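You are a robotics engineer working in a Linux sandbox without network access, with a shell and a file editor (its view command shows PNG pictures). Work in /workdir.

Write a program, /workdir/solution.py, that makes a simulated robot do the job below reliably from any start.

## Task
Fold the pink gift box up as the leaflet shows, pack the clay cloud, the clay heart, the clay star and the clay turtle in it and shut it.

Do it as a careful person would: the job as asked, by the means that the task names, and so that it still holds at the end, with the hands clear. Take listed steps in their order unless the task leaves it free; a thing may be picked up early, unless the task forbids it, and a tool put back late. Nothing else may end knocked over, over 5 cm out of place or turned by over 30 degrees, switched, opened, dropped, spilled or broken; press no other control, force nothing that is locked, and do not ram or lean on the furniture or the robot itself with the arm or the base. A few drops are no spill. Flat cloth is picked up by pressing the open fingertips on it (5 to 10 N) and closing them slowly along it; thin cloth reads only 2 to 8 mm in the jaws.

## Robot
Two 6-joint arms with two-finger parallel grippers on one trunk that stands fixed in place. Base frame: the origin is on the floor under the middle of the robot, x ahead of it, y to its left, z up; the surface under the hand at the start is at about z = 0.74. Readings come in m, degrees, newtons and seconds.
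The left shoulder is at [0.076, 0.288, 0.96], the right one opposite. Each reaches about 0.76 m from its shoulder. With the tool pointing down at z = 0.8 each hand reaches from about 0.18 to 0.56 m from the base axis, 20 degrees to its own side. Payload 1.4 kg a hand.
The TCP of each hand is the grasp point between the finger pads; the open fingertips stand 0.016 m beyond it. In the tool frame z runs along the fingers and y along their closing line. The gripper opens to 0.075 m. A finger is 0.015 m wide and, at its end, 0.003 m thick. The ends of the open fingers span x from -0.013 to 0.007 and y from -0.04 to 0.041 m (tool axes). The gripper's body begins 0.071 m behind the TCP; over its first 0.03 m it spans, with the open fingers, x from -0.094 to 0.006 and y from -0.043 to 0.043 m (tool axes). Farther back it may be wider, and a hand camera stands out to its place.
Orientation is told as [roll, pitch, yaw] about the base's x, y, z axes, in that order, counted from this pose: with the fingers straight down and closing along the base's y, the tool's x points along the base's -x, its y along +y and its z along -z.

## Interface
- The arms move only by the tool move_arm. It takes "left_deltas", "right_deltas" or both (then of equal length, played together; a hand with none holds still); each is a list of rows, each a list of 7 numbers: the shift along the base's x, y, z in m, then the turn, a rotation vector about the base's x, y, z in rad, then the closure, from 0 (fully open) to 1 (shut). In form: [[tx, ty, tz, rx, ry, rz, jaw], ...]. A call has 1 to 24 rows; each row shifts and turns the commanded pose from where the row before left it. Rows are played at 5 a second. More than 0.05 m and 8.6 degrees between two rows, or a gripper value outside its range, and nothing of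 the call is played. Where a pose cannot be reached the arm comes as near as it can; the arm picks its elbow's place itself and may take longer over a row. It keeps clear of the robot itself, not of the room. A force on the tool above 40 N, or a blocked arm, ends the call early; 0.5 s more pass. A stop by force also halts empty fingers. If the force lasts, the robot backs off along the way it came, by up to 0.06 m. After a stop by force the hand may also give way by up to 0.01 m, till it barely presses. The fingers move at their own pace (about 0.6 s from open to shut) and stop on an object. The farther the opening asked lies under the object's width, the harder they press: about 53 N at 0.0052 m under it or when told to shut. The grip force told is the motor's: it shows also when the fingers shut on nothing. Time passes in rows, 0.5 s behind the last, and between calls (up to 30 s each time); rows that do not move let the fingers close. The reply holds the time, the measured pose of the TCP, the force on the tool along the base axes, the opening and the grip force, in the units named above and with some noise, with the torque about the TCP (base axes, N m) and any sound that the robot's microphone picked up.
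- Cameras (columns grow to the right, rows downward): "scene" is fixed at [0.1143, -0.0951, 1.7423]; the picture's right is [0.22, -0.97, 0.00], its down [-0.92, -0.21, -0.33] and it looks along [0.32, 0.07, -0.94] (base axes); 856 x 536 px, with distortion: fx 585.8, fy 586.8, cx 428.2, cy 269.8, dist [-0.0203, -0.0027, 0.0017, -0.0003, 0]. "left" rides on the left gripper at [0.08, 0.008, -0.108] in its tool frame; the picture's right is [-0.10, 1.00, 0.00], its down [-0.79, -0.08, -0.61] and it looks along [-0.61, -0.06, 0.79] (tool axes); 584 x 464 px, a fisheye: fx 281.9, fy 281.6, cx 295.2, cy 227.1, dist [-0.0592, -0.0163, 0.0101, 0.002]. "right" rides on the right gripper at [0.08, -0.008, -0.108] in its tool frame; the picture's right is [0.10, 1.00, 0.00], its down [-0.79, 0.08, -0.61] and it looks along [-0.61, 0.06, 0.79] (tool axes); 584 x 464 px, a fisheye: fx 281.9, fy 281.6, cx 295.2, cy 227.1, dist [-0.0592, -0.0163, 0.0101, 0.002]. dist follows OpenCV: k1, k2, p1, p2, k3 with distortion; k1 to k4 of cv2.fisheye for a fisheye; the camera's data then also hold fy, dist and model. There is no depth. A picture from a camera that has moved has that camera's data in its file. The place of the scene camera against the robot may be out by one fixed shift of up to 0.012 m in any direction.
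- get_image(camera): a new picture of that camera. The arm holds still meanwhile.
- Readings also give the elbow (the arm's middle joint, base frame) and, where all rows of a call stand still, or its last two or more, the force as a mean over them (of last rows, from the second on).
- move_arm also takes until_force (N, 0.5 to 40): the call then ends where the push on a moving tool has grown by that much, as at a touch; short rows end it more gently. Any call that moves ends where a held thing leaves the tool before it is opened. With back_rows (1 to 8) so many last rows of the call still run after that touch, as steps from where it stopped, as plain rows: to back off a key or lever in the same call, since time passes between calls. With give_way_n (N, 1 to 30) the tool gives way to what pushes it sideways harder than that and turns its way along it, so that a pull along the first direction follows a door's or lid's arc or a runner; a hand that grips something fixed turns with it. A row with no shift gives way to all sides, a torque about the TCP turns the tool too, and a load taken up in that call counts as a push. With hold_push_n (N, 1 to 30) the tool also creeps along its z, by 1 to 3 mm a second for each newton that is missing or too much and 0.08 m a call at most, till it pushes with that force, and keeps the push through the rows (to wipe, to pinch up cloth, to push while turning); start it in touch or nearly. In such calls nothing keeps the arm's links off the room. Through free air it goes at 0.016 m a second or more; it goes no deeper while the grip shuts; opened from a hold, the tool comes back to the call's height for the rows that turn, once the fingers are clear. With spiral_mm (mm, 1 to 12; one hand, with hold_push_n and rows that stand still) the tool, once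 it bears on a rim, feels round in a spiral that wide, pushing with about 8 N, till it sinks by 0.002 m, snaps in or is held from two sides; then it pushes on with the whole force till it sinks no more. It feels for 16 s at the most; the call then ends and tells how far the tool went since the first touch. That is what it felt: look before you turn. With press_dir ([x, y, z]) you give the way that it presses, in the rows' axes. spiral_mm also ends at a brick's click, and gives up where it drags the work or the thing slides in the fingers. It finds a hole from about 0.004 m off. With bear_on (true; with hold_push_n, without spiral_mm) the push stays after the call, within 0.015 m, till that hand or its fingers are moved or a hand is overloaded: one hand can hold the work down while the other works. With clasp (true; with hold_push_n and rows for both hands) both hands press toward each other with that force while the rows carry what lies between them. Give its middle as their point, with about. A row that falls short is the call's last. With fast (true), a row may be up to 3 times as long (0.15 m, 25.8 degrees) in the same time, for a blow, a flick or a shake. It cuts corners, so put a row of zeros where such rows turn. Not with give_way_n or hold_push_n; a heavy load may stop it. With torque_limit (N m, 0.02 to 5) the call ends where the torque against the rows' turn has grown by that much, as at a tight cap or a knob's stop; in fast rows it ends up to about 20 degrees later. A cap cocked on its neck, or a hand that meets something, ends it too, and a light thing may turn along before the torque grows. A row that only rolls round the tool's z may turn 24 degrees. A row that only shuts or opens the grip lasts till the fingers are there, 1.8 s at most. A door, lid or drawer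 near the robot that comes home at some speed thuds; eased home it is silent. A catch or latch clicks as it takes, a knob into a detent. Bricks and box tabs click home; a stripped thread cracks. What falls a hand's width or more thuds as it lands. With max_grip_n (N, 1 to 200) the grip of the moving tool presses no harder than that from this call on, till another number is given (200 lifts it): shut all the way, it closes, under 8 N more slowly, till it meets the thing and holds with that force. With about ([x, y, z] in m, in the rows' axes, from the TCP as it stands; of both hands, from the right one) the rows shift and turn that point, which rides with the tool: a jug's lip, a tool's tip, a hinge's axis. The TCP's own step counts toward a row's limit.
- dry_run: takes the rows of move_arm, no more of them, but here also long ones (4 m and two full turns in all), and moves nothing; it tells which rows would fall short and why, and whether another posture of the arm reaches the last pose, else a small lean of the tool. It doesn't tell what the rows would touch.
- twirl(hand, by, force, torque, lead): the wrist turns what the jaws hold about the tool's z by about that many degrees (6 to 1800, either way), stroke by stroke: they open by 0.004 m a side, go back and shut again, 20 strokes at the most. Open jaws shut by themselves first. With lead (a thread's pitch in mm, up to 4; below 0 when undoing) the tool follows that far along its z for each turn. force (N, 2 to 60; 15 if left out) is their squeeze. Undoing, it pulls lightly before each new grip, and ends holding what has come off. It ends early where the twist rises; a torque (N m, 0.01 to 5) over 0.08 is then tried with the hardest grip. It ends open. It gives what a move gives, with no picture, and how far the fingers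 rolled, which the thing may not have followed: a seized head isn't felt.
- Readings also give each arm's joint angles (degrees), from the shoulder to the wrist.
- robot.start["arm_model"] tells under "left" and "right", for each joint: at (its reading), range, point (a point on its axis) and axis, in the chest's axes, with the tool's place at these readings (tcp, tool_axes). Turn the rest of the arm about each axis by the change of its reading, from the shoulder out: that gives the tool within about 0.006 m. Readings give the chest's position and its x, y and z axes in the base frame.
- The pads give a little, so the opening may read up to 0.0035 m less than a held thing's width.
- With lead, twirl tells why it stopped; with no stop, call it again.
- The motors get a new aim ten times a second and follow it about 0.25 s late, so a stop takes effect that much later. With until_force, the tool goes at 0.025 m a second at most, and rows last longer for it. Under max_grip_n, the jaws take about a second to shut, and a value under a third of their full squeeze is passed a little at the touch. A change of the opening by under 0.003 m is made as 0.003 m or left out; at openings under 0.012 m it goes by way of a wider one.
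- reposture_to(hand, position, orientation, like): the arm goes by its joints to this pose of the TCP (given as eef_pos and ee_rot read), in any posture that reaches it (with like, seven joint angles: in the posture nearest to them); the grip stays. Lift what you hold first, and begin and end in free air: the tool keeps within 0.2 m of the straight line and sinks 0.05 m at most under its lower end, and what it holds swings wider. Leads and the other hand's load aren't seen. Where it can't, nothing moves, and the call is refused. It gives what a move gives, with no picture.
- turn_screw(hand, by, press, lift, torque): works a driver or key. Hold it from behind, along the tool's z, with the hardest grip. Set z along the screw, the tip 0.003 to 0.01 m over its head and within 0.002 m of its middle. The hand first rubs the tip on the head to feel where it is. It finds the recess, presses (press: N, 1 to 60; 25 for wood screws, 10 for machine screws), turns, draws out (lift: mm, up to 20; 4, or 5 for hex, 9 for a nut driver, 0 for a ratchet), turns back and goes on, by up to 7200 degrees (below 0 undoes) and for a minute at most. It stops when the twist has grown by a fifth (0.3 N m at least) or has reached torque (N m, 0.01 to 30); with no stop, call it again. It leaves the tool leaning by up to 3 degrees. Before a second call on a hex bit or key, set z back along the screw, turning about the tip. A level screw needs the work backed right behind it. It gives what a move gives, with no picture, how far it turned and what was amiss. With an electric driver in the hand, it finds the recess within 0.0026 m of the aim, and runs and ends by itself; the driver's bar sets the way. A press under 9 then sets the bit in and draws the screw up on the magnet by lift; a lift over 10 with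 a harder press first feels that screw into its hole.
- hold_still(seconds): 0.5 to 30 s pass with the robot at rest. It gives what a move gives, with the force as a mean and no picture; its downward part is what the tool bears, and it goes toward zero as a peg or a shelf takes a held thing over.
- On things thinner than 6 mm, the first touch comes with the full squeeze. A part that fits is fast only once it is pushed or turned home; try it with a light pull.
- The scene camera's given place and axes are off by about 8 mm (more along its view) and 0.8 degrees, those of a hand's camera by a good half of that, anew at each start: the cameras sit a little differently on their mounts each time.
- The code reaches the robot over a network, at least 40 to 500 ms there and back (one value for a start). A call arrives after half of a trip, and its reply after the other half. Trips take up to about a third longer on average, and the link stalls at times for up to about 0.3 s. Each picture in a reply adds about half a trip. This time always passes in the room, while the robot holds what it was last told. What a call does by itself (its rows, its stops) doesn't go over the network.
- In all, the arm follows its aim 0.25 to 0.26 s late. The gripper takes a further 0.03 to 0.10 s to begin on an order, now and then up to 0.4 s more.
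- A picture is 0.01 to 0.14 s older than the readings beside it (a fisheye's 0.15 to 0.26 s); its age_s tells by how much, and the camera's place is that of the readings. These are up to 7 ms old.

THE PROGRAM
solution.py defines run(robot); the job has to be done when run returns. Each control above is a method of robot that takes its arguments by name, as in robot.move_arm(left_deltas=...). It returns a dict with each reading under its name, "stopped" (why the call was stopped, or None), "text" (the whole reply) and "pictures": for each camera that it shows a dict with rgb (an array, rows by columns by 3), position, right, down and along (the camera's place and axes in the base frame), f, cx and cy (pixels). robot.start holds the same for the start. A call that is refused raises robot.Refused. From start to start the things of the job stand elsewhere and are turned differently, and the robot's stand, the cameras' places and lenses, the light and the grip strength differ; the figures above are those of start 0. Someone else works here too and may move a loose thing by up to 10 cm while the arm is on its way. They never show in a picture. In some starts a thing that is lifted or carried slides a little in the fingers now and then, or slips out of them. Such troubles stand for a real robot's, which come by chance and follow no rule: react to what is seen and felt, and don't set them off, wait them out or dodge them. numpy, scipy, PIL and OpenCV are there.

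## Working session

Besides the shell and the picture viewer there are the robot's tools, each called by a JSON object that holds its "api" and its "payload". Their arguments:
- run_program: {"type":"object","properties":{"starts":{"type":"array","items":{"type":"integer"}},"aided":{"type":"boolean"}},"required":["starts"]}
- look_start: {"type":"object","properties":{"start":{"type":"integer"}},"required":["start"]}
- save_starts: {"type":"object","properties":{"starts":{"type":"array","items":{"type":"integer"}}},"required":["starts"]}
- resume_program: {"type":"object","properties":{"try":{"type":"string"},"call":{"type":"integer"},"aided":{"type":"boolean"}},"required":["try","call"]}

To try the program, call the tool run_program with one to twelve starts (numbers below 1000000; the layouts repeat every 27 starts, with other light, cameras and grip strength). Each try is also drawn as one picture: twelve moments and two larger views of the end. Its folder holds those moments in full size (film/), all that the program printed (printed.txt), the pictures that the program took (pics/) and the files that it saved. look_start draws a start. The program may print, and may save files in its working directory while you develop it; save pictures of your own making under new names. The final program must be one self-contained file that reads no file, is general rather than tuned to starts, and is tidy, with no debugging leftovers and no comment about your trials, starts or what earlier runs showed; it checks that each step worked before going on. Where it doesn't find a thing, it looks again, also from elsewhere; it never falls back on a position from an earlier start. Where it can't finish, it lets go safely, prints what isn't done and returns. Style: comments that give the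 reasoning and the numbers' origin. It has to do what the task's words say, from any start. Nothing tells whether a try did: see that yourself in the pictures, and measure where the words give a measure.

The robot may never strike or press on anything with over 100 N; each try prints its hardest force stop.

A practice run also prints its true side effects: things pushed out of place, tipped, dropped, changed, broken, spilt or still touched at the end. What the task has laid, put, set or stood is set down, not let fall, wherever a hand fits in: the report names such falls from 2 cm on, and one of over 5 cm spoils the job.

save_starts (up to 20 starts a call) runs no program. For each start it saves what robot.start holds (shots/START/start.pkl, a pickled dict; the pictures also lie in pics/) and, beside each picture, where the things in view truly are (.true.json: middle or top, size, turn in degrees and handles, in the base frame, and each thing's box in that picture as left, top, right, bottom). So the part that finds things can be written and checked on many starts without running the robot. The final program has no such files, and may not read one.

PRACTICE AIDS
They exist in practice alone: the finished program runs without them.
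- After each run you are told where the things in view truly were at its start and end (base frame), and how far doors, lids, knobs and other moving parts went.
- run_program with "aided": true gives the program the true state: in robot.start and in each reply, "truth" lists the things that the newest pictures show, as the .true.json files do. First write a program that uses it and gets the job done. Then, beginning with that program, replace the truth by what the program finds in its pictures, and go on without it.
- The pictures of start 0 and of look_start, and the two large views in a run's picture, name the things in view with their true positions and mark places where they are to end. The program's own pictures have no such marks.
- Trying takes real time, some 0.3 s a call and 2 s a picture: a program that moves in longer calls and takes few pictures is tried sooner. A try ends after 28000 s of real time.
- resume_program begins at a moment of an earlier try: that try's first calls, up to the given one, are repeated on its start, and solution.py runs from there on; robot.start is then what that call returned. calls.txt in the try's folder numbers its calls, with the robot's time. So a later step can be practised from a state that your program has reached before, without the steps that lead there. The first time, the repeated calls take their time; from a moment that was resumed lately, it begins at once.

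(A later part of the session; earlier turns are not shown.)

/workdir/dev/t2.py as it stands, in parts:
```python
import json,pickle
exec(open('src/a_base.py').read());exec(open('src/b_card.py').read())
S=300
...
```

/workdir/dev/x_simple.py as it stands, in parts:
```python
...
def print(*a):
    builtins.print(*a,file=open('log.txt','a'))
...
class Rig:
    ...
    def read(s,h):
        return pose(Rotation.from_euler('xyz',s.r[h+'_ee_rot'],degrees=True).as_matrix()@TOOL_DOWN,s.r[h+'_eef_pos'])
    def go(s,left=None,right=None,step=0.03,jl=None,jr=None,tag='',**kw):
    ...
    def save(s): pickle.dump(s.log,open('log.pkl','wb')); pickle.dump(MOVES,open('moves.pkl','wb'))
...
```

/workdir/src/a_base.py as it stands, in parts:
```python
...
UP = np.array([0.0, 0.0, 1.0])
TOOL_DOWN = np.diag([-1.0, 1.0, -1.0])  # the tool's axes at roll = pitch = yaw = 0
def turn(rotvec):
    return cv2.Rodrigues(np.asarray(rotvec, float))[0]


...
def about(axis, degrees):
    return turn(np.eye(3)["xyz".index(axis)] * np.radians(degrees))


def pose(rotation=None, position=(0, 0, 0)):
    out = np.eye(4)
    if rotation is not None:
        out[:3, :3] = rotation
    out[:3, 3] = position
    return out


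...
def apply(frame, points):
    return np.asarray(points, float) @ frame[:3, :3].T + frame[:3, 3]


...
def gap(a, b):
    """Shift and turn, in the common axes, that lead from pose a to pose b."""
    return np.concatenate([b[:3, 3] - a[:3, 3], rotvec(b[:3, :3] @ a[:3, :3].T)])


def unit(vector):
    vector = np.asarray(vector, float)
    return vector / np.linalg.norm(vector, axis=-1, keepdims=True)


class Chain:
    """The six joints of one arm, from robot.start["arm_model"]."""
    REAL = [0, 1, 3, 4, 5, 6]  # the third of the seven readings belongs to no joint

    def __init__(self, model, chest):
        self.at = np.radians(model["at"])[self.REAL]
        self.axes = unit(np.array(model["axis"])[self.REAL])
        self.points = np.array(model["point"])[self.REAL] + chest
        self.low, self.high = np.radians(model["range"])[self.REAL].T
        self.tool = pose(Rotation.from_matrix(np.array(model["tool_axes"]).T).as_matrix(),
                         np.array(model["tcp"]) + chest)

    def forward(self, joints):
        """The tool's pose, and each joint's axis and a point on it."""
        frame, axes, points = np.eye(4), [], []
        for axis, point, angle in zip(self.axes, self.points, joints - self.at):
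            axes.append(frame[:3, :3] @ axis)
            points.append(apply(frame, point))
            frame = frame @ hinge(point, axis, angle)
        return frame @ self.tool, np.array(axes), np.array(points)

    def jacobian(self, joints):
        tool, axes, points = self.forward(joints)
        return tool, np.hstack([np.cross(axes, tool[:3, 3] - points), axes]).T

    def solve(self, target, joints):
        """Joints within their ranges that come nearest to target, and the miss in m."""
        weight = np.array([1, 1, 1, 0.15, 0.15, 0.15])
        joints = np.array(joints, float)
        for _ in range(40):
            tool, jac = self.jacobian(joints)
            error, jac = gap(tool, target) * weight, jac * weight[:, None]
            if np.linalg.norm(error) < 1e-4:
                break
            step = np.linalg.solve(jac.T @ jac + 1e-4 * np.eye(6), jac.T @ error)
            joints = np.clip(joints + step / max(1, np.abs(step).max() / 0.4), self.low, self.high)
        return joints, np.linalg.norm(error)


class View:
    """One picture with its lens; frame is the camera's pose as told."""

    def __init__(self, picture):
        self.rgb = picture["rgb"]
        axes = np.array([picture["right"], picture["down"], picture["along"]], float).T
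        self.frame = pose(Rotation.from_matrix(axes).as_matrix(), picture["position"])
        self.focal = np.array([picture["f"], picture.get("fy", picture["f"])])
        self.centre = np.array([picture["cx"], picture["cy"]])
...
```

View /workdir/pics/s.jpg

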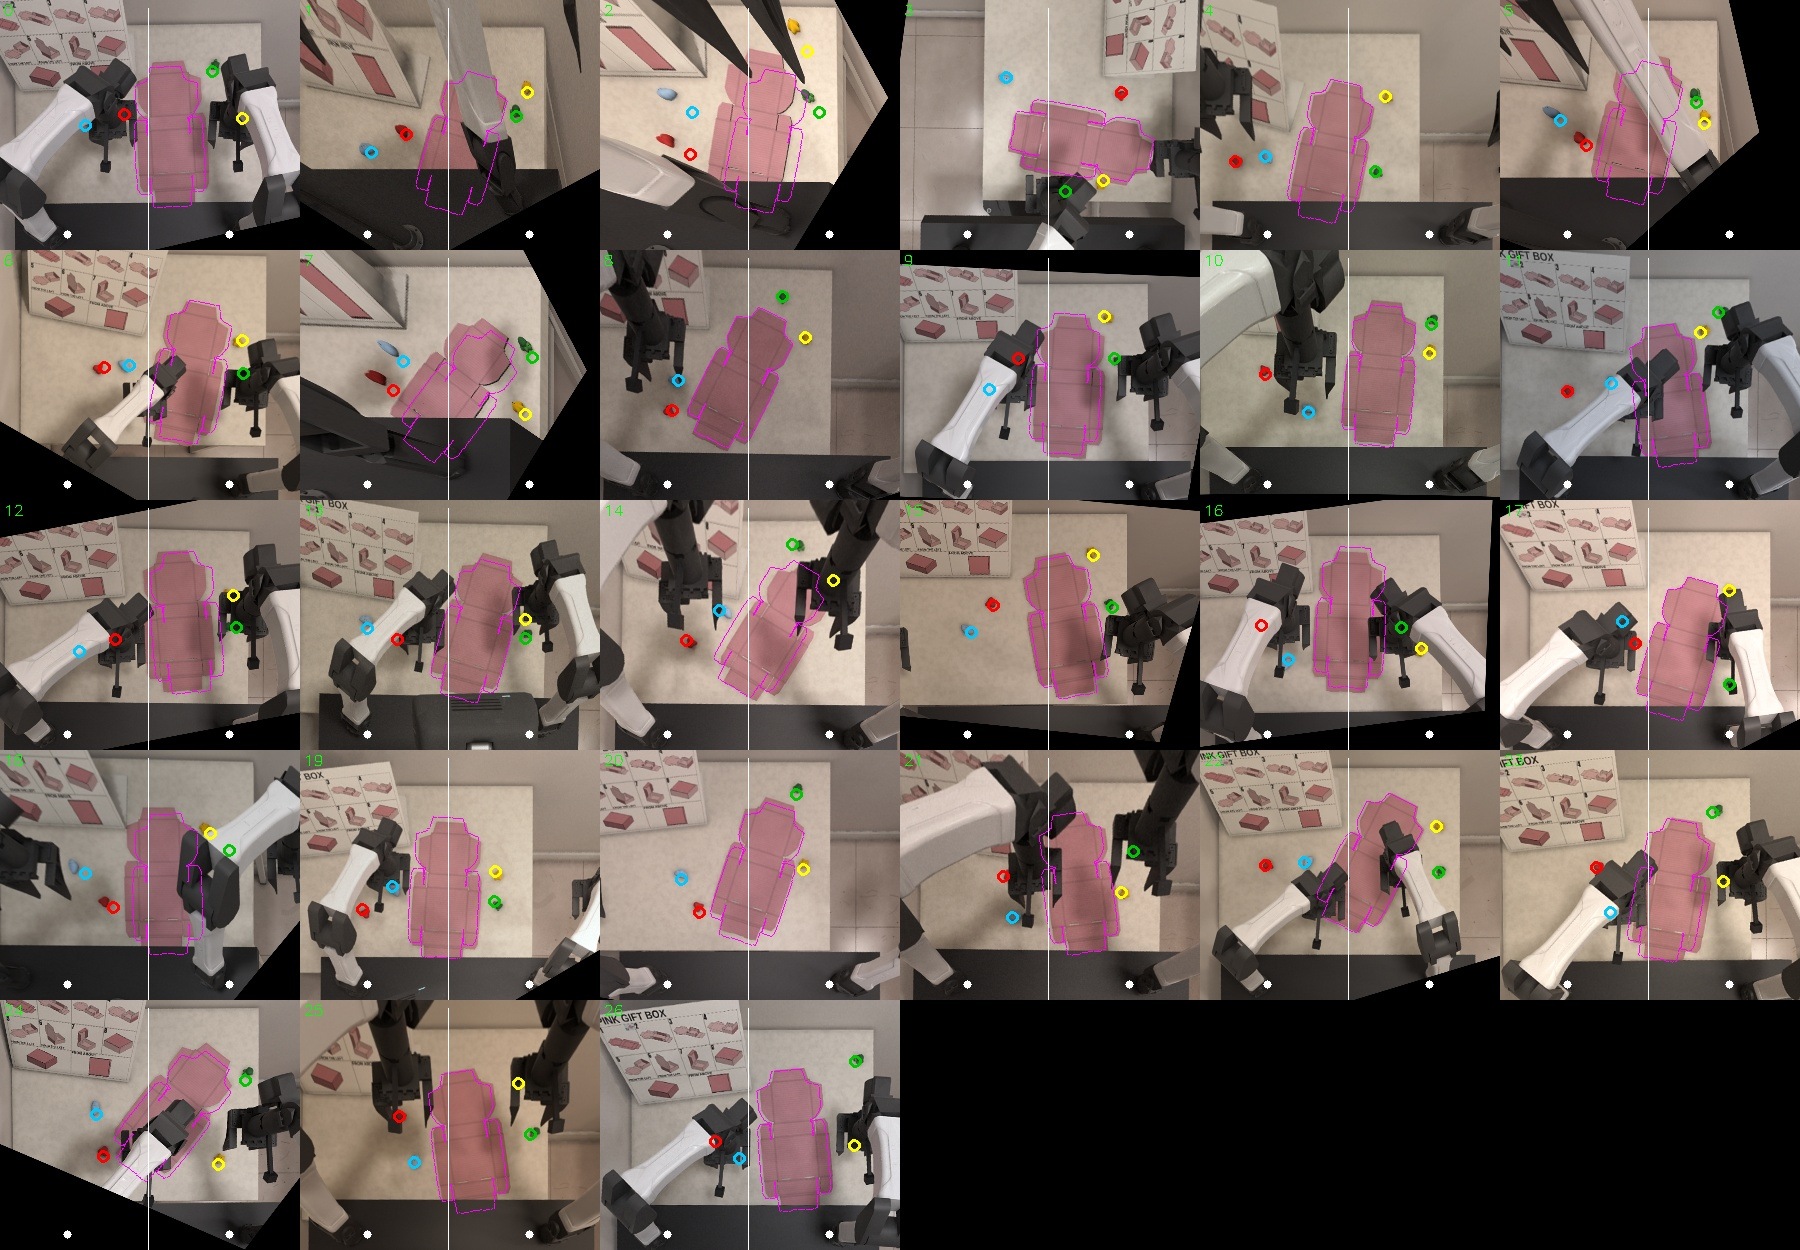

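```bash
cd /workdir; cp src/a_base.py dev/old_a_base.py; python3 - <<'E'
s=open('src/a_base.py').read()
i=s.index('class Chain:'); j=s.index('class View:')
new='''class Chain:
    """One arm: a yaw joint, three pitch joints in one upright plane, a wrist yaw and a roll."""
    REAL = [0, 1, 3, 4, 5, 6]  # the third of the seven readings belongs to no joint

    def __init__(self, model, chest):
        at = np.radians(model["at"])[self.REAL]
        points = np.array(model["point"])[self.REAL] + chest
        self.low, self.high = np.radians(model["range"])[self.REAL].T
        self.foot = points[0] * [1, 1, 0]
        # The axes of the last two joints meet in the wrist's centre.
        axes = unit(np.array(model["axis"])[self.REAL])
        wrist = points[4] + axes[4] * ((points[5] - points[4]) @ axes[4])
        self.wrist = np.array(model["tool_axes"]) @ (wrist - chest - model["tcp"])
        # Places in the arm's plane are complex numbers: outward + i * upward.
        flat = [(p - self.foot) @ [np.cos(at[0]), np.sin(at[0]), 1j] for p in (*points[1:4], wrist)]
        self.shoulder = flat[0]
        self.links = np.diff(flat) * np.exp(1j * np.cumsum(at[1:4]))

    def forward(self, joints):
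        """The tool's pose; shoulder, elbow, wrist joint and wrist centre; the joints' axes."""
        out = np.array([np.cos(joints[0]), np.sin(joints[0]), 0])
        across = np.array([-out[1], out[0], 0])
        pitches = np.exp(-1j * np.cumsum(joints[1:4]))
        flat = self.shoulder + np.append(0, np.cumsum(self.links * pitches))
        points = self.foot + np.outer(flat.real, out) + np.outer(flat.imag, UP)
        fifth = pitches[2].real * out + pitches[2].imag * UP
        straight = pitches[2].real * UP - pitches[2].imag * out
        z = straight * np.sin(joints[4]) + across * np.cos(joints[4])
        side = straight * np.cos(joints[4]) - across * np.sin(joints[4])
        cos, sin = np.cos(joints[5]), np.sin(joints[5])
        rotation = np.array([cos * fifth - sin * side, -sin * fifth - cos * side, z]).T
        tool = pose(rotation, points[3] - rotation @ self.wrist)
        return tool, points, np.array([UP, across, across, across, fifth, z])

    def solve(self, tool):
        """The joints for a pose, and how many degrees they have to spare (below 0: out of reach)."""
        x, z = tool[:3, 0], tool[:3, 2]
        wrist = apply(tool, self.wrist) - self.foot
        yaw = np.arctan2(wrist[1], wrist[0])
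        out = np.array([np.cos(yaw), np.sin(yaw), 0])
        across = np.array([-out[1], out[0], 0])
        pitch = np.pi - np.arctan2(z @ out, -z[2])
        fifth = np.cos(pitch) * out - np.sin(pitch) * UP
        span = wrist @ out + 1j * wrist[2] - self.links[2] * np.exp(-1j * pitch) - self.shoulder
        upper, lower = np.abs(self.links[:2])
        cosine = (abs(span) ** 2 - upper ** 2 - lower ** 2) / (2 * upper * lower)
        bend = np.arccos(np.clip(cosine, -1, 1))
        rise = np.angle(span) + np.angle(upper + lower * np.exp(1j * bend))
        second = np.angle(self.links[0]) - rise
        third = np.angle(self.links[1]) - (rise - bend) - second
        joints = np.array([yaw, second, third, pitch - second - third, np.arccos(np.clip(z @ across, -1, 1)),
                           np.arctan2(np.cross(fifth, x) @ z, fifth @ x)])
        spare = min((joints - self.low).min(), (self.high - joints).min(), 2 * (0.97 - cosine))
        return joints, np.degrees(spare)

    def torques(self, joints, point, force):
        """What the motors must give for a force at a point of the tool."""
        _, points, axes = self.forward(joints)
        pivots = np.array([self.foot, *points, points[3]])
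        return (np.cross(point - pivots, force) * axes).sum(1)


'''
open('src/a_base.py','w').write(s[:i]+new+s[j:])
E
cat > dev/t3.py <<'E'
import pickle
exec(open('src/a_base.py').read())
np.set_printoptions(suppress=True,linewidth=200)
for s in (0,2,13):
  st=pickle.load(open(f'shots/{s}/start.pkl','rb'))
  for h in ('left','right'):
    ch=Chain(st['arm_model'][h],np.array(st['chest position'])); print(ch.foot,ch.shoulder,ch.links.round(4),ch.wrist.round(4))
st=pickle.load(open(f'shots/2/start.pkl','rb')); print(st['chest position'],st['chest axes'])
ch={h:Chain(st['arm_model'][h],np.array(st['chest position'])) for h in ('left','right')}
for h,c,r in pickle.load(open('runs/014_start2/moves.pkl','rb'))[::3]:
    T=pose(Rotation.from_euler('xyz',r[h+'_ee_rot'],degrees=True).as_matrix()@TOOL_DOWN,r[h+'_eef_pos'])
    q,m=ch[h].solve(T); qr=np.radians(r[h+'_joint angles'])[Chain.REAL]
    print(h,np.degrees(q-qr).round(2),round(m),(gap(ch[h].forward(q)[0],T)*1000).round(2))
for s in range(27):
  st=pickle.load(open(f'shots/{s}/start.pkl','rb')); print(s,st['chest position'],st['arm_model']['left']['point'][0],st['arm_model']['right']['point'][0],st['left_eef_pos'],st['right_eef_pos']) if s%4==3 or s==13 else 0
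E
python3 dev/t3.py
```

```text
[0.0599 0.3    0.    ] (0.005907122216546053+0.9598j) [-0.0706+0.2315j -0.0135+0.0739j  0.0004+0.0739j] [-0.044  -0.     -0.1663]
[ 0.0599 -0.3     0.    ] (0.020044845273284036+0.9598j) [-0.    +0.264j  -0.0599+0.245j   0.0001+0.0739j] [-0.044  -0.     -0.1663]
[0.06 0.3  0.  ] (0.009945963107204692+0.9599j) [-0.0125+0.2628j -0.0464+0.1198j  0.0003+0.074j ] [-0.0439  0.     -0.1663]
[ 0.06 -0.3   0.  ] (0.019983241460101338+0.9599j) [-0.  +0.264j  -0.06+0.2451j  0.  +0.074j ] [-0.044  -0.     -0.1662]
[0.06   0.3001 0.    ] (0.002301585338533506+0.9601j) [-0.0463+0.2544j -0.0215+0.0261j  0.0006+0.0739j] [-0.044   0.0001 -0.1664]
[ 0.06   -0.2999  0.    ] (0.02003397113103387+0.9601j) [-0.  +0.264j  -0.06+0.245j  -0.  +0.0741j] [-0.044  -0.0001 -0.1663]
[-0.0, -0.0, 0.9599] [[1.0, -0.0004, 0.0], [0.0004, 1.0, 0.0], [0.0, 0.0, 1.0]]
left [-62.03  42.78 -77.66  34.94  56.78 -45.58] -13 [ 6.28 -3.78  0.17 -0.    0.   -0.  ]
right [ 0.04  0.   -0.03 -0.01 -0.01  0.05] 47 [ 0.  0.  0. -0.  0.  0.]
left [-62.21  42.68 -77.56  34.84  57.03 -45.79] -14 [ 6.69 -4.04  0.18 -0.    0.    0.  ]
left [-62.17  42.56 -77.36  34.75  56.58 -45.81] -15 [ 7.07 -4.26  0.2   0.    0.   -0.  ]
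right [ 0.06 -0.09 -0.   -0.03 -0.03  0.04] 36 [ 0. -0.  0. -0.  0.  0.]
right [-0.03 -0.03  0.07  0.    0.04  0.03] 34 [ 0. -0.  0. -0.  0.  0.]
right [ 0.04 -0.05 -0.01  0.07 -0.04 -0.04] 34 [ 0.  0.  0.  0. -0. -0.]
right [ 0.02 -0.09 -0.02  0.07 -0.03 -0.  ] 44 [ 0.  0.  0. -0.  0.  0.]
3 [-0.0001, 0.0002, 0.9598] [0.06, 0.3, -0.0409] [0.06, -0.3, -0.0409] [0.2679, 0.0517, 0.9527] [0.3717, -0.3073, 0.9524]
7 [-0.0001, -0.0002, 0.96] [0.06, 0.3, -0.0409] [0.06, -0.3, -0.0409] [0.3072, 0.1284, 0.952] [0.3766, -0.2537, 0.9526]
11 [-0.0001, 0.0001, 0.9602] [0.06, 0.3, -0.0409] [0.06, -0.3, -0.0409] [0.2643, 0.0682, 0.9775] [0.3518, -0.1754, 0.9522]
13 [-0.0, 0.0001, 0.9601] [0.06, 0.3, -0.0409] [0.06, -0.3, -0.0409] [0.2605, 0.0816, 0.9945] [0.3275, -0.2182, 1.0022]
15 [-0.0001, 0.0001, 0.9601] [0.06, 0.3, -0.0409] [0.06, -0.3, -0.0409] [0.2684, 0.46, 0.9748] [0.292, -0.1604, 0.9857]
19 [-0.0001, 0.0, 0.96] [0.06, 0.3, -0.0409] [0.06, -0.3, -0.0409] [0.3593, 0.1607, 0.9524] [0.2759, -0.4428, 0.9817]
23 [0.0, 0.0002, 0.9601] [0.06, 0.3, -0.0409] [0.06, -0.3, -0.0409] [0.2577, 0.0872, 1.0099] [0.3296, -0.2163, 0.9521]
```

```bash
cd /workdir; python3 - <<'E'
import pickle
for s in (0,15):
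  st=pickle.load(open(f'/workdir/shots/{s}/start.pkl','rb'))
  print(st['arm_model']['left'])
E
```

```text
{'at': [36.37, 24.73, 0.0, 80.45, 74.35, 90.41, 36.0], 'range': [[-148.0, 173.0], [-88.0, 118.0], [0.0, 0.0], [2.0, 175.0], [-88.0, 88.0], [2.0, 178.0], [-118.0, 118.0]], 'point': [[0.06, 0.3, -0.0409], [0.0761, 0.2881, 0.0], [0.0761, 0.2881, 0.0], [0.165, 0.2226, 0.2398], [0.3681, 0.0731, 0.2335], [0.4004, 0.0493, 0.1599], [0.369, 0.0728, 0.1242]], 'axis': [[0.0, 0.0, -1.0], [0.593, 0.8052, 0.0], [0.0, 0.0, 0.0], [0.593, 0.8052, 0.0], [0.593, 0.8052, 0.0], [0.8052, -0.5929, 0.0081], [-0.0108, -0.001, 0.9999]], 'slides': [False, False, False, False, False, False, False], 'tcp': [0.3264, 0.0732, -0.0072], 'tool_axes': [[-0.9999, 0.0064, -0.0108], [0.0064, 1.0, 0.001], [0.0108, 0.001, -0.9999]]}
{'at': [-32.05, 5.5, 0.0, 99.99, 74.19, 90.65, -31.9], 'range': [[-148.0, 173.0], [-88.0, 118.0], [0.0, 0.0], [2.0, 175.0], [-88.0, 88.0], [2.0, 178.0], [-118.0, 118.0]], 'point': [[0.06, 0.3, -0.0409], [0.077, 0.3106, 0.0], [0.077, 0.3106, 0.0], [0.0984, 0.324, 0.2628], [0.3121, 0.4578, 0.2551], [0.3459, 0.479, 0.1814], [0.3124, 0.4585, 0.1458]], 'axis': [[0.0, 0.0, -1.0], [-0.5306, 0.8476, 0.0], [0.0, 0.0, 0.0], [-0.5306, 0.8476, 0.0], [-0.5306, 0.8476, 0.0], [0.8476, 0.5306, 0.0055], [0.0013, -0.0125, 0.9999]], 'slides': [False, False, False, False, False, False, False], 'tcp': [0.2682, 0.46, 0.0149], 'tool_axes': [[-1.0, -0.0027, 0.0013], [-0.0027, 0.9999, 0.0125], [-0.0013, 0.0125, -0.9999]]}
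```

```bash
cd /workdir; python3 - <<'E'
s=open('src/a_base.py').read()
s=s.replace('''        flat = [(p - self.foot) @ [np.cos(at[0]), np.sin(at[0]), 1j] for p in (*points[1:4], wrist)]''','''        flat = [(p - self.foot) @ (np.cross(axes[1], UP) + 1j * UP) for p in (*points[1:4], wrist)]''')
open('src/a_base.py','w').write(s)
E
python3 dev/t3.py | head -16 | tail -10
cat > dev/t4.py <<'E'
import pickle
exec(open('src/a_base.py').read())
np.set_printoptions(suppress=True,linewidth=200)
st=pickle.load(open(f'shots/2/start.pkl','rb'))
ch={h:Chain(st['arm_model'][h],np.array(st['chest position'])) for h in ('left','right')}
TIP=np.array([0,0,.016])
for X in (0.30,0.35,0.40):
 for h,Y in (('right',0),('right',0.06),('left',0),('left',0.06)):
  for flip,L in ((0,0),(0,20),(0,35),(1,0),(1,20),(1,40)):
    out=[]
    for a in (30,60,90,110,130,140,150):
        R=about('x',90-a)@about('y',-L)@about('z',180*flip)@TOOL_DOWN
        tip=np.array([X,Y-0.0765-0.03*np.cos(np.radians(a)),0.74+0.03*np.sin(np.radians(a))])
        out.append(round(ch[h].solve(pose(R,tip-R@TIP))[1]))
    if min(out[2:])>-8: print(X,h,Y,flip,L,out)
E
python3 dev/t4.py
```

```text
[-0.0, -0.0, 0.9599] [[1.0, -0.0004, 0.0], [0.0004, 1.0, 0.0], [0.0, 0.0, 1.0]]
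left [-62.03  -0.02   0.03   0.05  56.78 -45.58] 60 [-0. -0.  0. -0.  0. -0.]
right [ 0.04  0.   -0.03 -0.01 -0.01  0.05] 47 [-0. -0.  0. -0.  0.  0.]
left [-62.21  -0.03  -0.03   0.03  57.03 -45.79] 59 [ 0.  0.  0. -0.  0.  0.]
left [-62.17  -0.09   0.02   0.02  56.58 -45.81] 60 [-0.  0.  0.  0.  0. -0.]
right [ 0.06 -0.09 -0.   -0.03 -0.03  0.04] 36 [-0. -0.  0. -0.  0.  0.]
right [-0.03 -0.03  0.07  0.    0.04  0.03] 34 [ 0. -0.  0.  0.  0.  0.]
right [ 0.04 -0.05 -0.01  0.07 -0.04 -0.04] 34 [-0.  0.  0.  0. -0. -0.]
right [ 0.02 -0.09 -0.02  0.07 -0.03 -0.  ] 44 [ 0.  0.  0.  0. -0.  0.]
3 [-0.0001, 0.0002, 0.9598] [0.06, 0.3, -0.0409] [0.06, -0.3, -0.0409] [0.2679, 0.0517, 0.9527] [0.3717, -0.3073, 0.9524]
0.3 right 0 0 35 [-20, 12, 36, 48, 32, 15, -2]
0.3 right 0 1 20 [-24, -11, -5, 1, 8, 11, -3]
0.3 right 0 1 40 [-53, 0, 0, 4, 9, 13, 14]
0.3 right 0.06 1 40 [-31, 6, 6, 8, 13, 13, -2]
0.3 left 0 0 0 [-165, -57, 32, 63, 57, 50, 42]
0.3 left 0 0 20 [-135, -23, 51, 59, 40, 34, 17]
0.3 left 0 0 35 [-106, 3, 57, 50, 32, 22, 1]
0.3 left 0 1 0 [-128, -22, 0, -3, -4, -3, 1]
0.3 left 0 1 20 [-87, 2, 7, 6, 7, 9, 3]
0.3 left 0 1 40 [-42, 14, 11, 11, 13, 15, -2]
0.3 left 0.06 0 0 [-106, -17, 41, 64, 49, 44, 36]
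0.3 left 0.06 0 20 [-75, 11, 60, 46, 30, 25, 13]
0.35 right 0 0 35 [-1, 22, 43, 49, 35, 18, -2]
0.35 right 0.06 1 40 [-21, -2, -5, -2, 3, 7, 0]
0.35 left 0 0 0 [-193, -83, 21, 55, 57, 48, 39]
0.35 left 0 0 20 [-156, -41, 48, 67, 49, 44, 27]
0.35 left 0 0 35 [-120, -8, 58, 57, 40, 28, 10]
0.35 left 0 1 20 [-100, -3, 0, -1, 1, 4, 8]
0.35 left 0 1 40 [-48, 6, 2, 3, 7, 10, 1]
0.35 left 0.06 0 0 [-134, -35, 34, 60, 54, 44, 34]
0.35 left 0.06 0 20 [-95, 6, 58, 55, 40, 36, 26]
0.35 left 0.06 0 35 [-61, 27, 60, 44, 30, 21, 2]
0.35 left 0.06 1 20 [-43, 3, -4, -6, -4, -1, 3]
0.4 right 0 0 35 [13, 33, 52, 50, 37, 20, -4]
0.4 left 0 0 20 [-180, -63, 42, 71, 60, 55, 37]
0.4 left 0 0 35 [-138, -24, 60, 65, 49, 35, 19]
0.4 left 0 1 20 [-117, -15, -6, -7, -4, 0, 5]
0.4 left 0 1 40 [-59, -2, -5, -3, 2, 6, 7]
0.4 left 0.06 0 0 [-165, -65, 25, 51, 52, 43, 33]
0.4 left 0.06 0 20 [-119, -14, 54, 66, 52, 47, 37]
0.4 left 0.06 0 35 [-78, 25, 62, 53, 40, 30, 14]
```

```bash
cd /workdir; cat > dev/e6.py <<'E'
def run(robot):
    g=Rig(robot); rng=np.random.default_rng(1)
    for i in range(14):
        W={h:tool([rng.uniform(.28,.42),s*rng.uniform(.14,.25),rng.uniform(.82,.92)],s*rng.uniform(-60,20),rng.uniform(0,25),-s*rng.uniform(-10,35)) for h,s in (('left',1),('right',-1))}
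        g.go(left=[W['left']]*2,right=[W['right']]*2)
        for k in range(3):
            W={h:pose(turn(rng.normal(size=3)*0.02)@T[:3,:3],T[:3,3]+rng.normal(size=3)*0.004) for h,T in W.items()}
            g.go(left=[W['left']]*2,right=[W['right']]*2)
    g.save()
E
cat src/a_base.py src/b_card.py dev/x_simple.py dev/e6.py > solution.py
```

```text
(no output)
```

{"api": "run_program", "payload": {"starts": [19,16]}}

```text
start 19: the program ran to its end; ended at 93 s after 56 calls; force stops 0; side effects: none; picture: runs/017_start19/film.png
truly, at the start (base frame, m): pink gift box middle [0.35, 0.018, 0.741], turned -93.0 degrees; clay cloud middle [0.424, 0.207, 0.749], turned -146.0 degrees; pink gift box inside top [0.352, 0.018, 0.743], turned -93.0 degrees; clay heart middle [0.338, 0.32, 0.749], turned 172.0 degrees; clay star middle [0.479, -0.173, 0.749], turned -18.0 degrees; clay turtle middle [0.369, -0.171, 0.749], turned 141.0 degrees; pink gift box left side middle [0.356, 0.12, 0.741], turned to -0.0 degrees (shut 90.0, open 0.0); pink gift box left back ear middle [0.462, 0.114, 0.741], turned to 0.0 degrees (shut 90.0, open 0.0); pink gift box left front ear middle [0.249, 0.126, 0.741], turned to -0.0 degrees (shut 90.0, open 0.0); pink gift box back wall middle [0.457, 0.012, 0.741], turned to -0.0 degrees (shut 90.0, open 0.0); pink gift box front wall middle [0.243, 0.025, 0.741], turned to -0.0 degrees (shut 90.0, open 0.0); pink gift box wall top middle [0.214, 0.026, 0.741], turned to -0.0 degrees (shut 90.0, open 0.0); pink gift box left lid wing middle [0.567, 0.097, 0.741], turned to 0.0 degrees (shut 90.0, open 0.0); pink gift box inner wall middle [0.185, 0.028, 0.741], turned to 0.0 degrees (shut 90.0, open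 0.0); pink gift box right side middle [0.344, -0.084, 0.741], turned to -0.0 degrees (shut 90.0, open 0.0); pink gift box lid middle [0.559, 0.006, 0.741], turned to 0.0 degrees (shut 90.0, open 0.0)
truly, at the end (base frame, m): pink gift box middle [0.35, 0.018, 0.741], turned -93.0 degrees; clay cloud middle [0.424, 0.207, 0.749], turned -146.0 degrees; pink gift box inside top [0.352, 0.018, 0.743], turned -93.0 degrees; clay heart middle [0.338, 0.32, 0.749], turned 172.0 degrees; clay star middle [0.479, -0.173, 0.749], turned -18.0 degrees; clay turtle middle [0.369, -0.171, 0.749], turned 141.0 degrees; pink gift box left side middle [0.356, 0.12, 0.741], turned to -0.0 degrees (shut 90.0, open 0.0); pink gift box left front ear middle [0.249, 0.126, 0.741], turned to -0.0 degrees (shut 90.0, open 0.0); pink gift box left back ear middle [0.462, 0.114, 0.741], turned to 0.0 degrees (shut 90.0, open 0.0); pink gift box right side middle [0.344, -0.084, 0.741], turned to -0.0 degrees (shut 90.0, open 0.0); pink gift box right front ear middle [0.237, -0.077, 0.741], turned to -0.0 degrees (shut 90.0, open 0.0); pink gift box front wall middle [0.243, 0.025, 0.741], turned to -0.0 degrees (shut 90.0, open 0.0); pink gift box right back ear middle [0.45, -0.09, 0.741], turned to 0.0 degrees (shut 90.0, open 0.0); pink gift box back wall middle [0.457, 0.012, 0.741], turned to -0.0 degrees (shut 90.0, open 0.0); pink gift box wall top middle [0.214, 0.026, 0.741], turned to -0.0 degrees (shut 90.0, open 0.0); pink gift box inner wall middle [0.185, 0.028, 0.741], turned to 0.0 degrees (shut 90.0, open 0.0)
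truly, parts that move: pink gift box left side turns from 90 (shut) to 0 (open) degrees: -0 at the start, -0 to -0 on the way, -0 at the end; pink gift box left back ear turns from 90 (shut) to 0 (open) degrees: 0 at the start, 0 to 0 on the way, 0 at the end; pink gift box left front ear turns from 90 (shut) to 0 (open) degrees: -0 at the start, -0 to -0 on the way, -0 at the end; pink gift box back wall turns from 90 (shut) to 0 (open) degrees: -0 at the start, -0 to -0 on the way, -0 at the end; pink gift box front wall turns from 90 (shut) to 0 (open) degrees: -0 at the start, -0 to -0 on the way, -0 at the end; pink gift box wall top turns from 90 (shut) to 0 (open) degrees: -0 at the start, -0 to -0 on the way, -0 at the end; pink gift box left lid wing turns from 90 (shut) to 0 (open) degrees: 0 at the start, 0 to 0 on the way, 0 at the end; pink gift box inner wall turns from 90 (shut) to 0 (open) degrees: 0 at the start, 0 to 0 on the way, 0 at the end

start 16: the program ran to its end; ended at 93 s after 56 calls; force stops 0; side effects: none; picture: runs/017_start16/film.png
truly, at the start (base frame, m): pink gift box middle [0.425, -0.007, 0.741], turned -93.0 degrees; clay cloud middle [0.34, 0.222, 0.749], turned -35.0 degrees; pink gift box inside top [0.427, -0.007, 0.743], turned -93.0 degrees; clay heart middle [0.467, 0.324, 0.749], turned -115.0 degrees; clay star middle [0.381, -0.269, 0.749], turned -31.0 degrees; clay turtle middle [0.458, -0.196, 0.749], turned -45.0 degrees; pink gift box right front ear middle [0.312, -0.103, 0.741], turned to -0.0 degrees (shut 90.0, open 0.0); pink gift box left front ear middle [0.323, 0.101, 0.741], turned to -0.0 degrees (shut 90.0, open 0.0); pink gift box right side middle [0.419, -0.109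, 0.741], turned to -0.0 degrees (shut 90.0, open 0.0); pink gift box front wall middle [0.318, -0.001, 0.741], turned to -0.0 degrees (shut 90.0, open 0.0); pink gift box wall top middle [0.289, 0.001, 0.741], turned to -0.0 degrees (shut 90.0, open 0.0); pink gift box left side middle [0.431, 0.095, 0.741], turned to -0.0 degrees (shut 90.0, open 0.0); pink gift box inner wall middle [0.261, 0.002, 0.741], turned to 0.0 degrees (shut 90.0, open 0.0); pink gift box left back ear middle [0.537, 0.089, 0.741], turned to 0.0 degrees (shut 90.0, open 0.0); pink gift box right back ear middle [0.526, -0.115, 0.741], turned to 0.0 degrees (shut 90.0, open 0.0); pink gift box back wall middle [0.532, -0.013, 0.741], turned to -0.0 degrees (shut 90.0, open 0.0)
truly, at the end (base frame, m): pink gift box middle [0.425, -0.007, 0.741], turned -93.0 degrees; clay cloud middle [0.34, 0.222, 0.749], turned -35.0 degrees; pink gift box inside top [0.427, -0.007, 0.743], turned -93.0 degrees; clay heart middle [0.467, 0.324, 0.749], turned -115.0 degrees; clay star middle [0.381, -0.269, 0.749], turned -31.0 degrees; clay turtle middle [0.458, -0.196, 0.749], turned -45.0 degrees; pink gift box left front ear middle [0.323, 0.101, 0.741], turned to -0.0 degrees (shut 90.0, open 0.0); pink gift box right front ear middle [0.312, -0.103, 0.741], turned to -0.0 degrees (shut 90.0, open 0.0); pink gift box left side middle [0.431, 0.095, 0.741], turned to -0.0 degrees (shut 90.0, open 0.0); pink gift box right side middle [0.419, -0.109, 0.741], turned to -0.0 degrees (shut 90.0, open 0.0); pink gift box front wall middle [0.318, -0.001, 0.741], turned to -0.0 degrees (shut 90.0, open 0.0); pink gift box wall top middle [0.289, 0.001, 0.741], turned to -0.0 degrees (shut 90.0, open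 0.0); pink gift box inner wall middle [0.261, 0.002, 0.741], turned to 0.0 degrees (shut 90.0, open 0.0); pink gift box left back ear middle [0.537, 0.089, 0.741], turned to 0.0 degrees (shut 90.0, open 0.0); pink gift box right back ear middle [0.526, -0.115, 0.741], turned to 0.0 degrees (shut 90.0, open 0.0); pink gift box back wall middle [0.532, -0.013, 0.741], turned to -0.0 degrees (shut 90.0, open 0.0)
truly, parts that move: pink gift box right front ear turns from 90 (shut) to 0 (open) degrees: -0 at the start, -0 to -0 on the way, -0 at the end; pink gift box left front ear turns from 90 (shut) to 0 (open) degrees: -0 at the start, -0 to -0 on the way, -0 at the end; pink gift box right side turns from 90 (shut) to 0 (open) degrees: -0 at the start, -0 to -0 on the way, -0 at the end; pink gift box front wall turns from 90 (shut) to 0 (open) degrees: -0 at the start, -0 to -0 on the way, -0 at the end; pink gift box wall top turns from 90 (shut) to 0 (open) degrees: -0 at the start, -0 to -0 on the way, -0 at the end; pink gift box left side turns from 90 (shut) to 0 (open) degrees: -0 at the start, -0 to -0 on the way, -0 at the end; pink gift box inner wall turns from 90 (shut) to 0 (open) degrees: 0 at the start, 0 to 0 on the way, 0 at the end; pink gift box left back ear turns from 90 (shut) to 0 (open) degrees: 0 at the start, 0 to 0 on the way, 0 at the end
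```

```bash
cd /workdir; cat > dev/t5.py <<'E'
import pickle
exec(open('src/a_base.py').read())
np.set_printoptions(suppress=True,linewidth=200,precision=2)
for s in (19,16):
  st=pickle.load(open(f'shots/{s}/start.pkl','rb')); mv=pickle.load(open(f'runs/017_start{s}/moves.pkl','rb'))
  for h in ('left','right'):
    ch=Chain(st['arm_model'][h],np.array(st['chest position']))
    D=[(c,pose(Rotation.from_euler('xyz',r[h+'_ee_rot'],degrees=True).as_matrix()@TOOL_DOWN,r[h+'_eef_pos'])) for hh,c,r in mv if hh==h]
    qc=np.degrees([ch.solve(c)[0] for c,T in D]); q=np.degrees([ch.solve(T)[0] for c,T in D])
    e=(q-qc)[1:]; d=np.diff(qc,axis=0); dm=np.diff(q,axis=0)
    print(s,h,st[h+'_eef_pos'],st[h+'_ee_rot'])
    for j in range(6):
        big=np.abs(d[:,j])>3; p=e[big&(d[:,j]>0),j]; n=e[big&(d[:,j]<0),j]
        sm=~big&(np.abs(dm[:,j])>0.15); p2=e[sm&(dm[:,j]>0),j]; n2=e[sm&(dm[:,j]<0),j]
        print('  j%d big + %.2f±%.2f  - %.2f±%.2f | small + %.2f±%.2f - %.2f±%.2f  stuck %d'%(j+1,p.mean(),p.std(),n.mean(),n.std(),p2.mean(),p2.std(),n2.mean(),n2.std(),(np.abs(dm[:,j])<0.05).sum()))
E
python3 dev/t5.py 2>/dev/null
```

```text
19 left [0.3593, 0.1607, 0.9524] [-0.6, -0.2, -0.3]
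  j1 big + 0.02±0.15  - 0.66±0.12 | small + -0.01±0.22 - 0.45±0.15  stuck 3
  j2 big + -0.25±0.15  - 0.63±0.51 | small + -0.36±0.22 - 0.89±0.19  stuck 3
  j3 big + -1.19±0.33  - 0.11±0.36 | small + -0.89±0.59 - -0.05±0.53  stuck 4
  j4 big + -0.03±0.33  - 1.03±0.33 | small + -0.10±0.29 - 0.91±0.38  stuck 2
  j5 big + -0.46±0.13  - 0.63±0.18 | small + -0.25±0.21 - 0.47±0.12  stuck 3
  j6 big + -0.14±0.16  - 0.76±0.24 | small + -0.15±0.26 - 0.56±0.19  stuck 6
19 right [0.2759, -0.4428, 0.9817] [-0.4, -0.1, -0.3]
  j1 big + -0.61±0.11  - 0.17±0.17 | small + -0.46±0.14 - 0.05±0.16  stuck 4
  j2 big + -0.35±0.27  - 0.84±0.25 | small + -0.35±0.27 - 0.94±0.22  stuck 13
  j3 big + -0.86±0.29  - 0.45±0.35 | small + -0.82±0.20 - 0.24±0.32  stuck 6
  j4 big + -0.34±0.34  - 0.83±0.28 | small + -0.12±0.35 - 0.49±0.35  stuck 2
  j5 big + -0.64±0.19  - 0.44±0.11 | small + -0.59±0.14 - 0.34±0.21  stuck 8
  j6 big + -0.99±0.28  - 0.11±0.24 | small + -0.66±0.14 - -0.02±0.18  stuck 7
16 left [0.3523, 0.1784, 0.952] [0.3, -0.3, -0.3]
  j1 big + -0.02±0.11  - 0.69±0.07 | small + -0.00±0.14 - 0.49±0.15  stuck 3
  j2 big + -0.60±0.21  - 0.47±0.48 | small + -0.59±0.16 - 0.50±0.14  stuck 2
  j3 big + -0.90±0.31  - 0.42±0.24 | small + -0.64±0.40 - 0.11±0.54  stuck 9
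  j4 big + -0.19±0.18  - 0.83±0.29 | small + 0.04±0.36 - 0.68±0.23  stuck 0
  j5 big + -0.38±0.19  - 0.43±0.19 | small + -0.25±0.25 - 0.51±0.18  stuck 3
  j6 big + -0.26±0.20  - 0.66±0.13 | small + -0.10±0.20 - 0.43±0.15  stuck 5
16 right [0.3192, -0.101, 0.9525] [-0.1, -0.6, 0.3]
  j1 big + -0.37±0.12  - 0.25±0.07 | small + -0.30±0.13 - 0.25±0.14  stuck 8
  j2 big + -0.62±0.29  - 0.69±0.16 | small + -0.36±0.30 - 0.90±0.21  stuck 11
  j3 big + -0.56±0.19  - 0.75±0.25 | small + -0.56±0.35 - 0.45±0.30  stuck 4
  j4 big + -0.47±0.22  - 0.62±0.21 | small + -0.28±0.20 - 0.32±0.32  stuck 2
  j5 big + -0.50±0.14  - 0.64±0.14 | small + -0.41±0.14 - 0.50±0.21  stuck 10
  j6 big + -0.65±0.13  - 0.29±0.19 | small + -0.47±0.22 - 0.24±0.17  stuck 6
```

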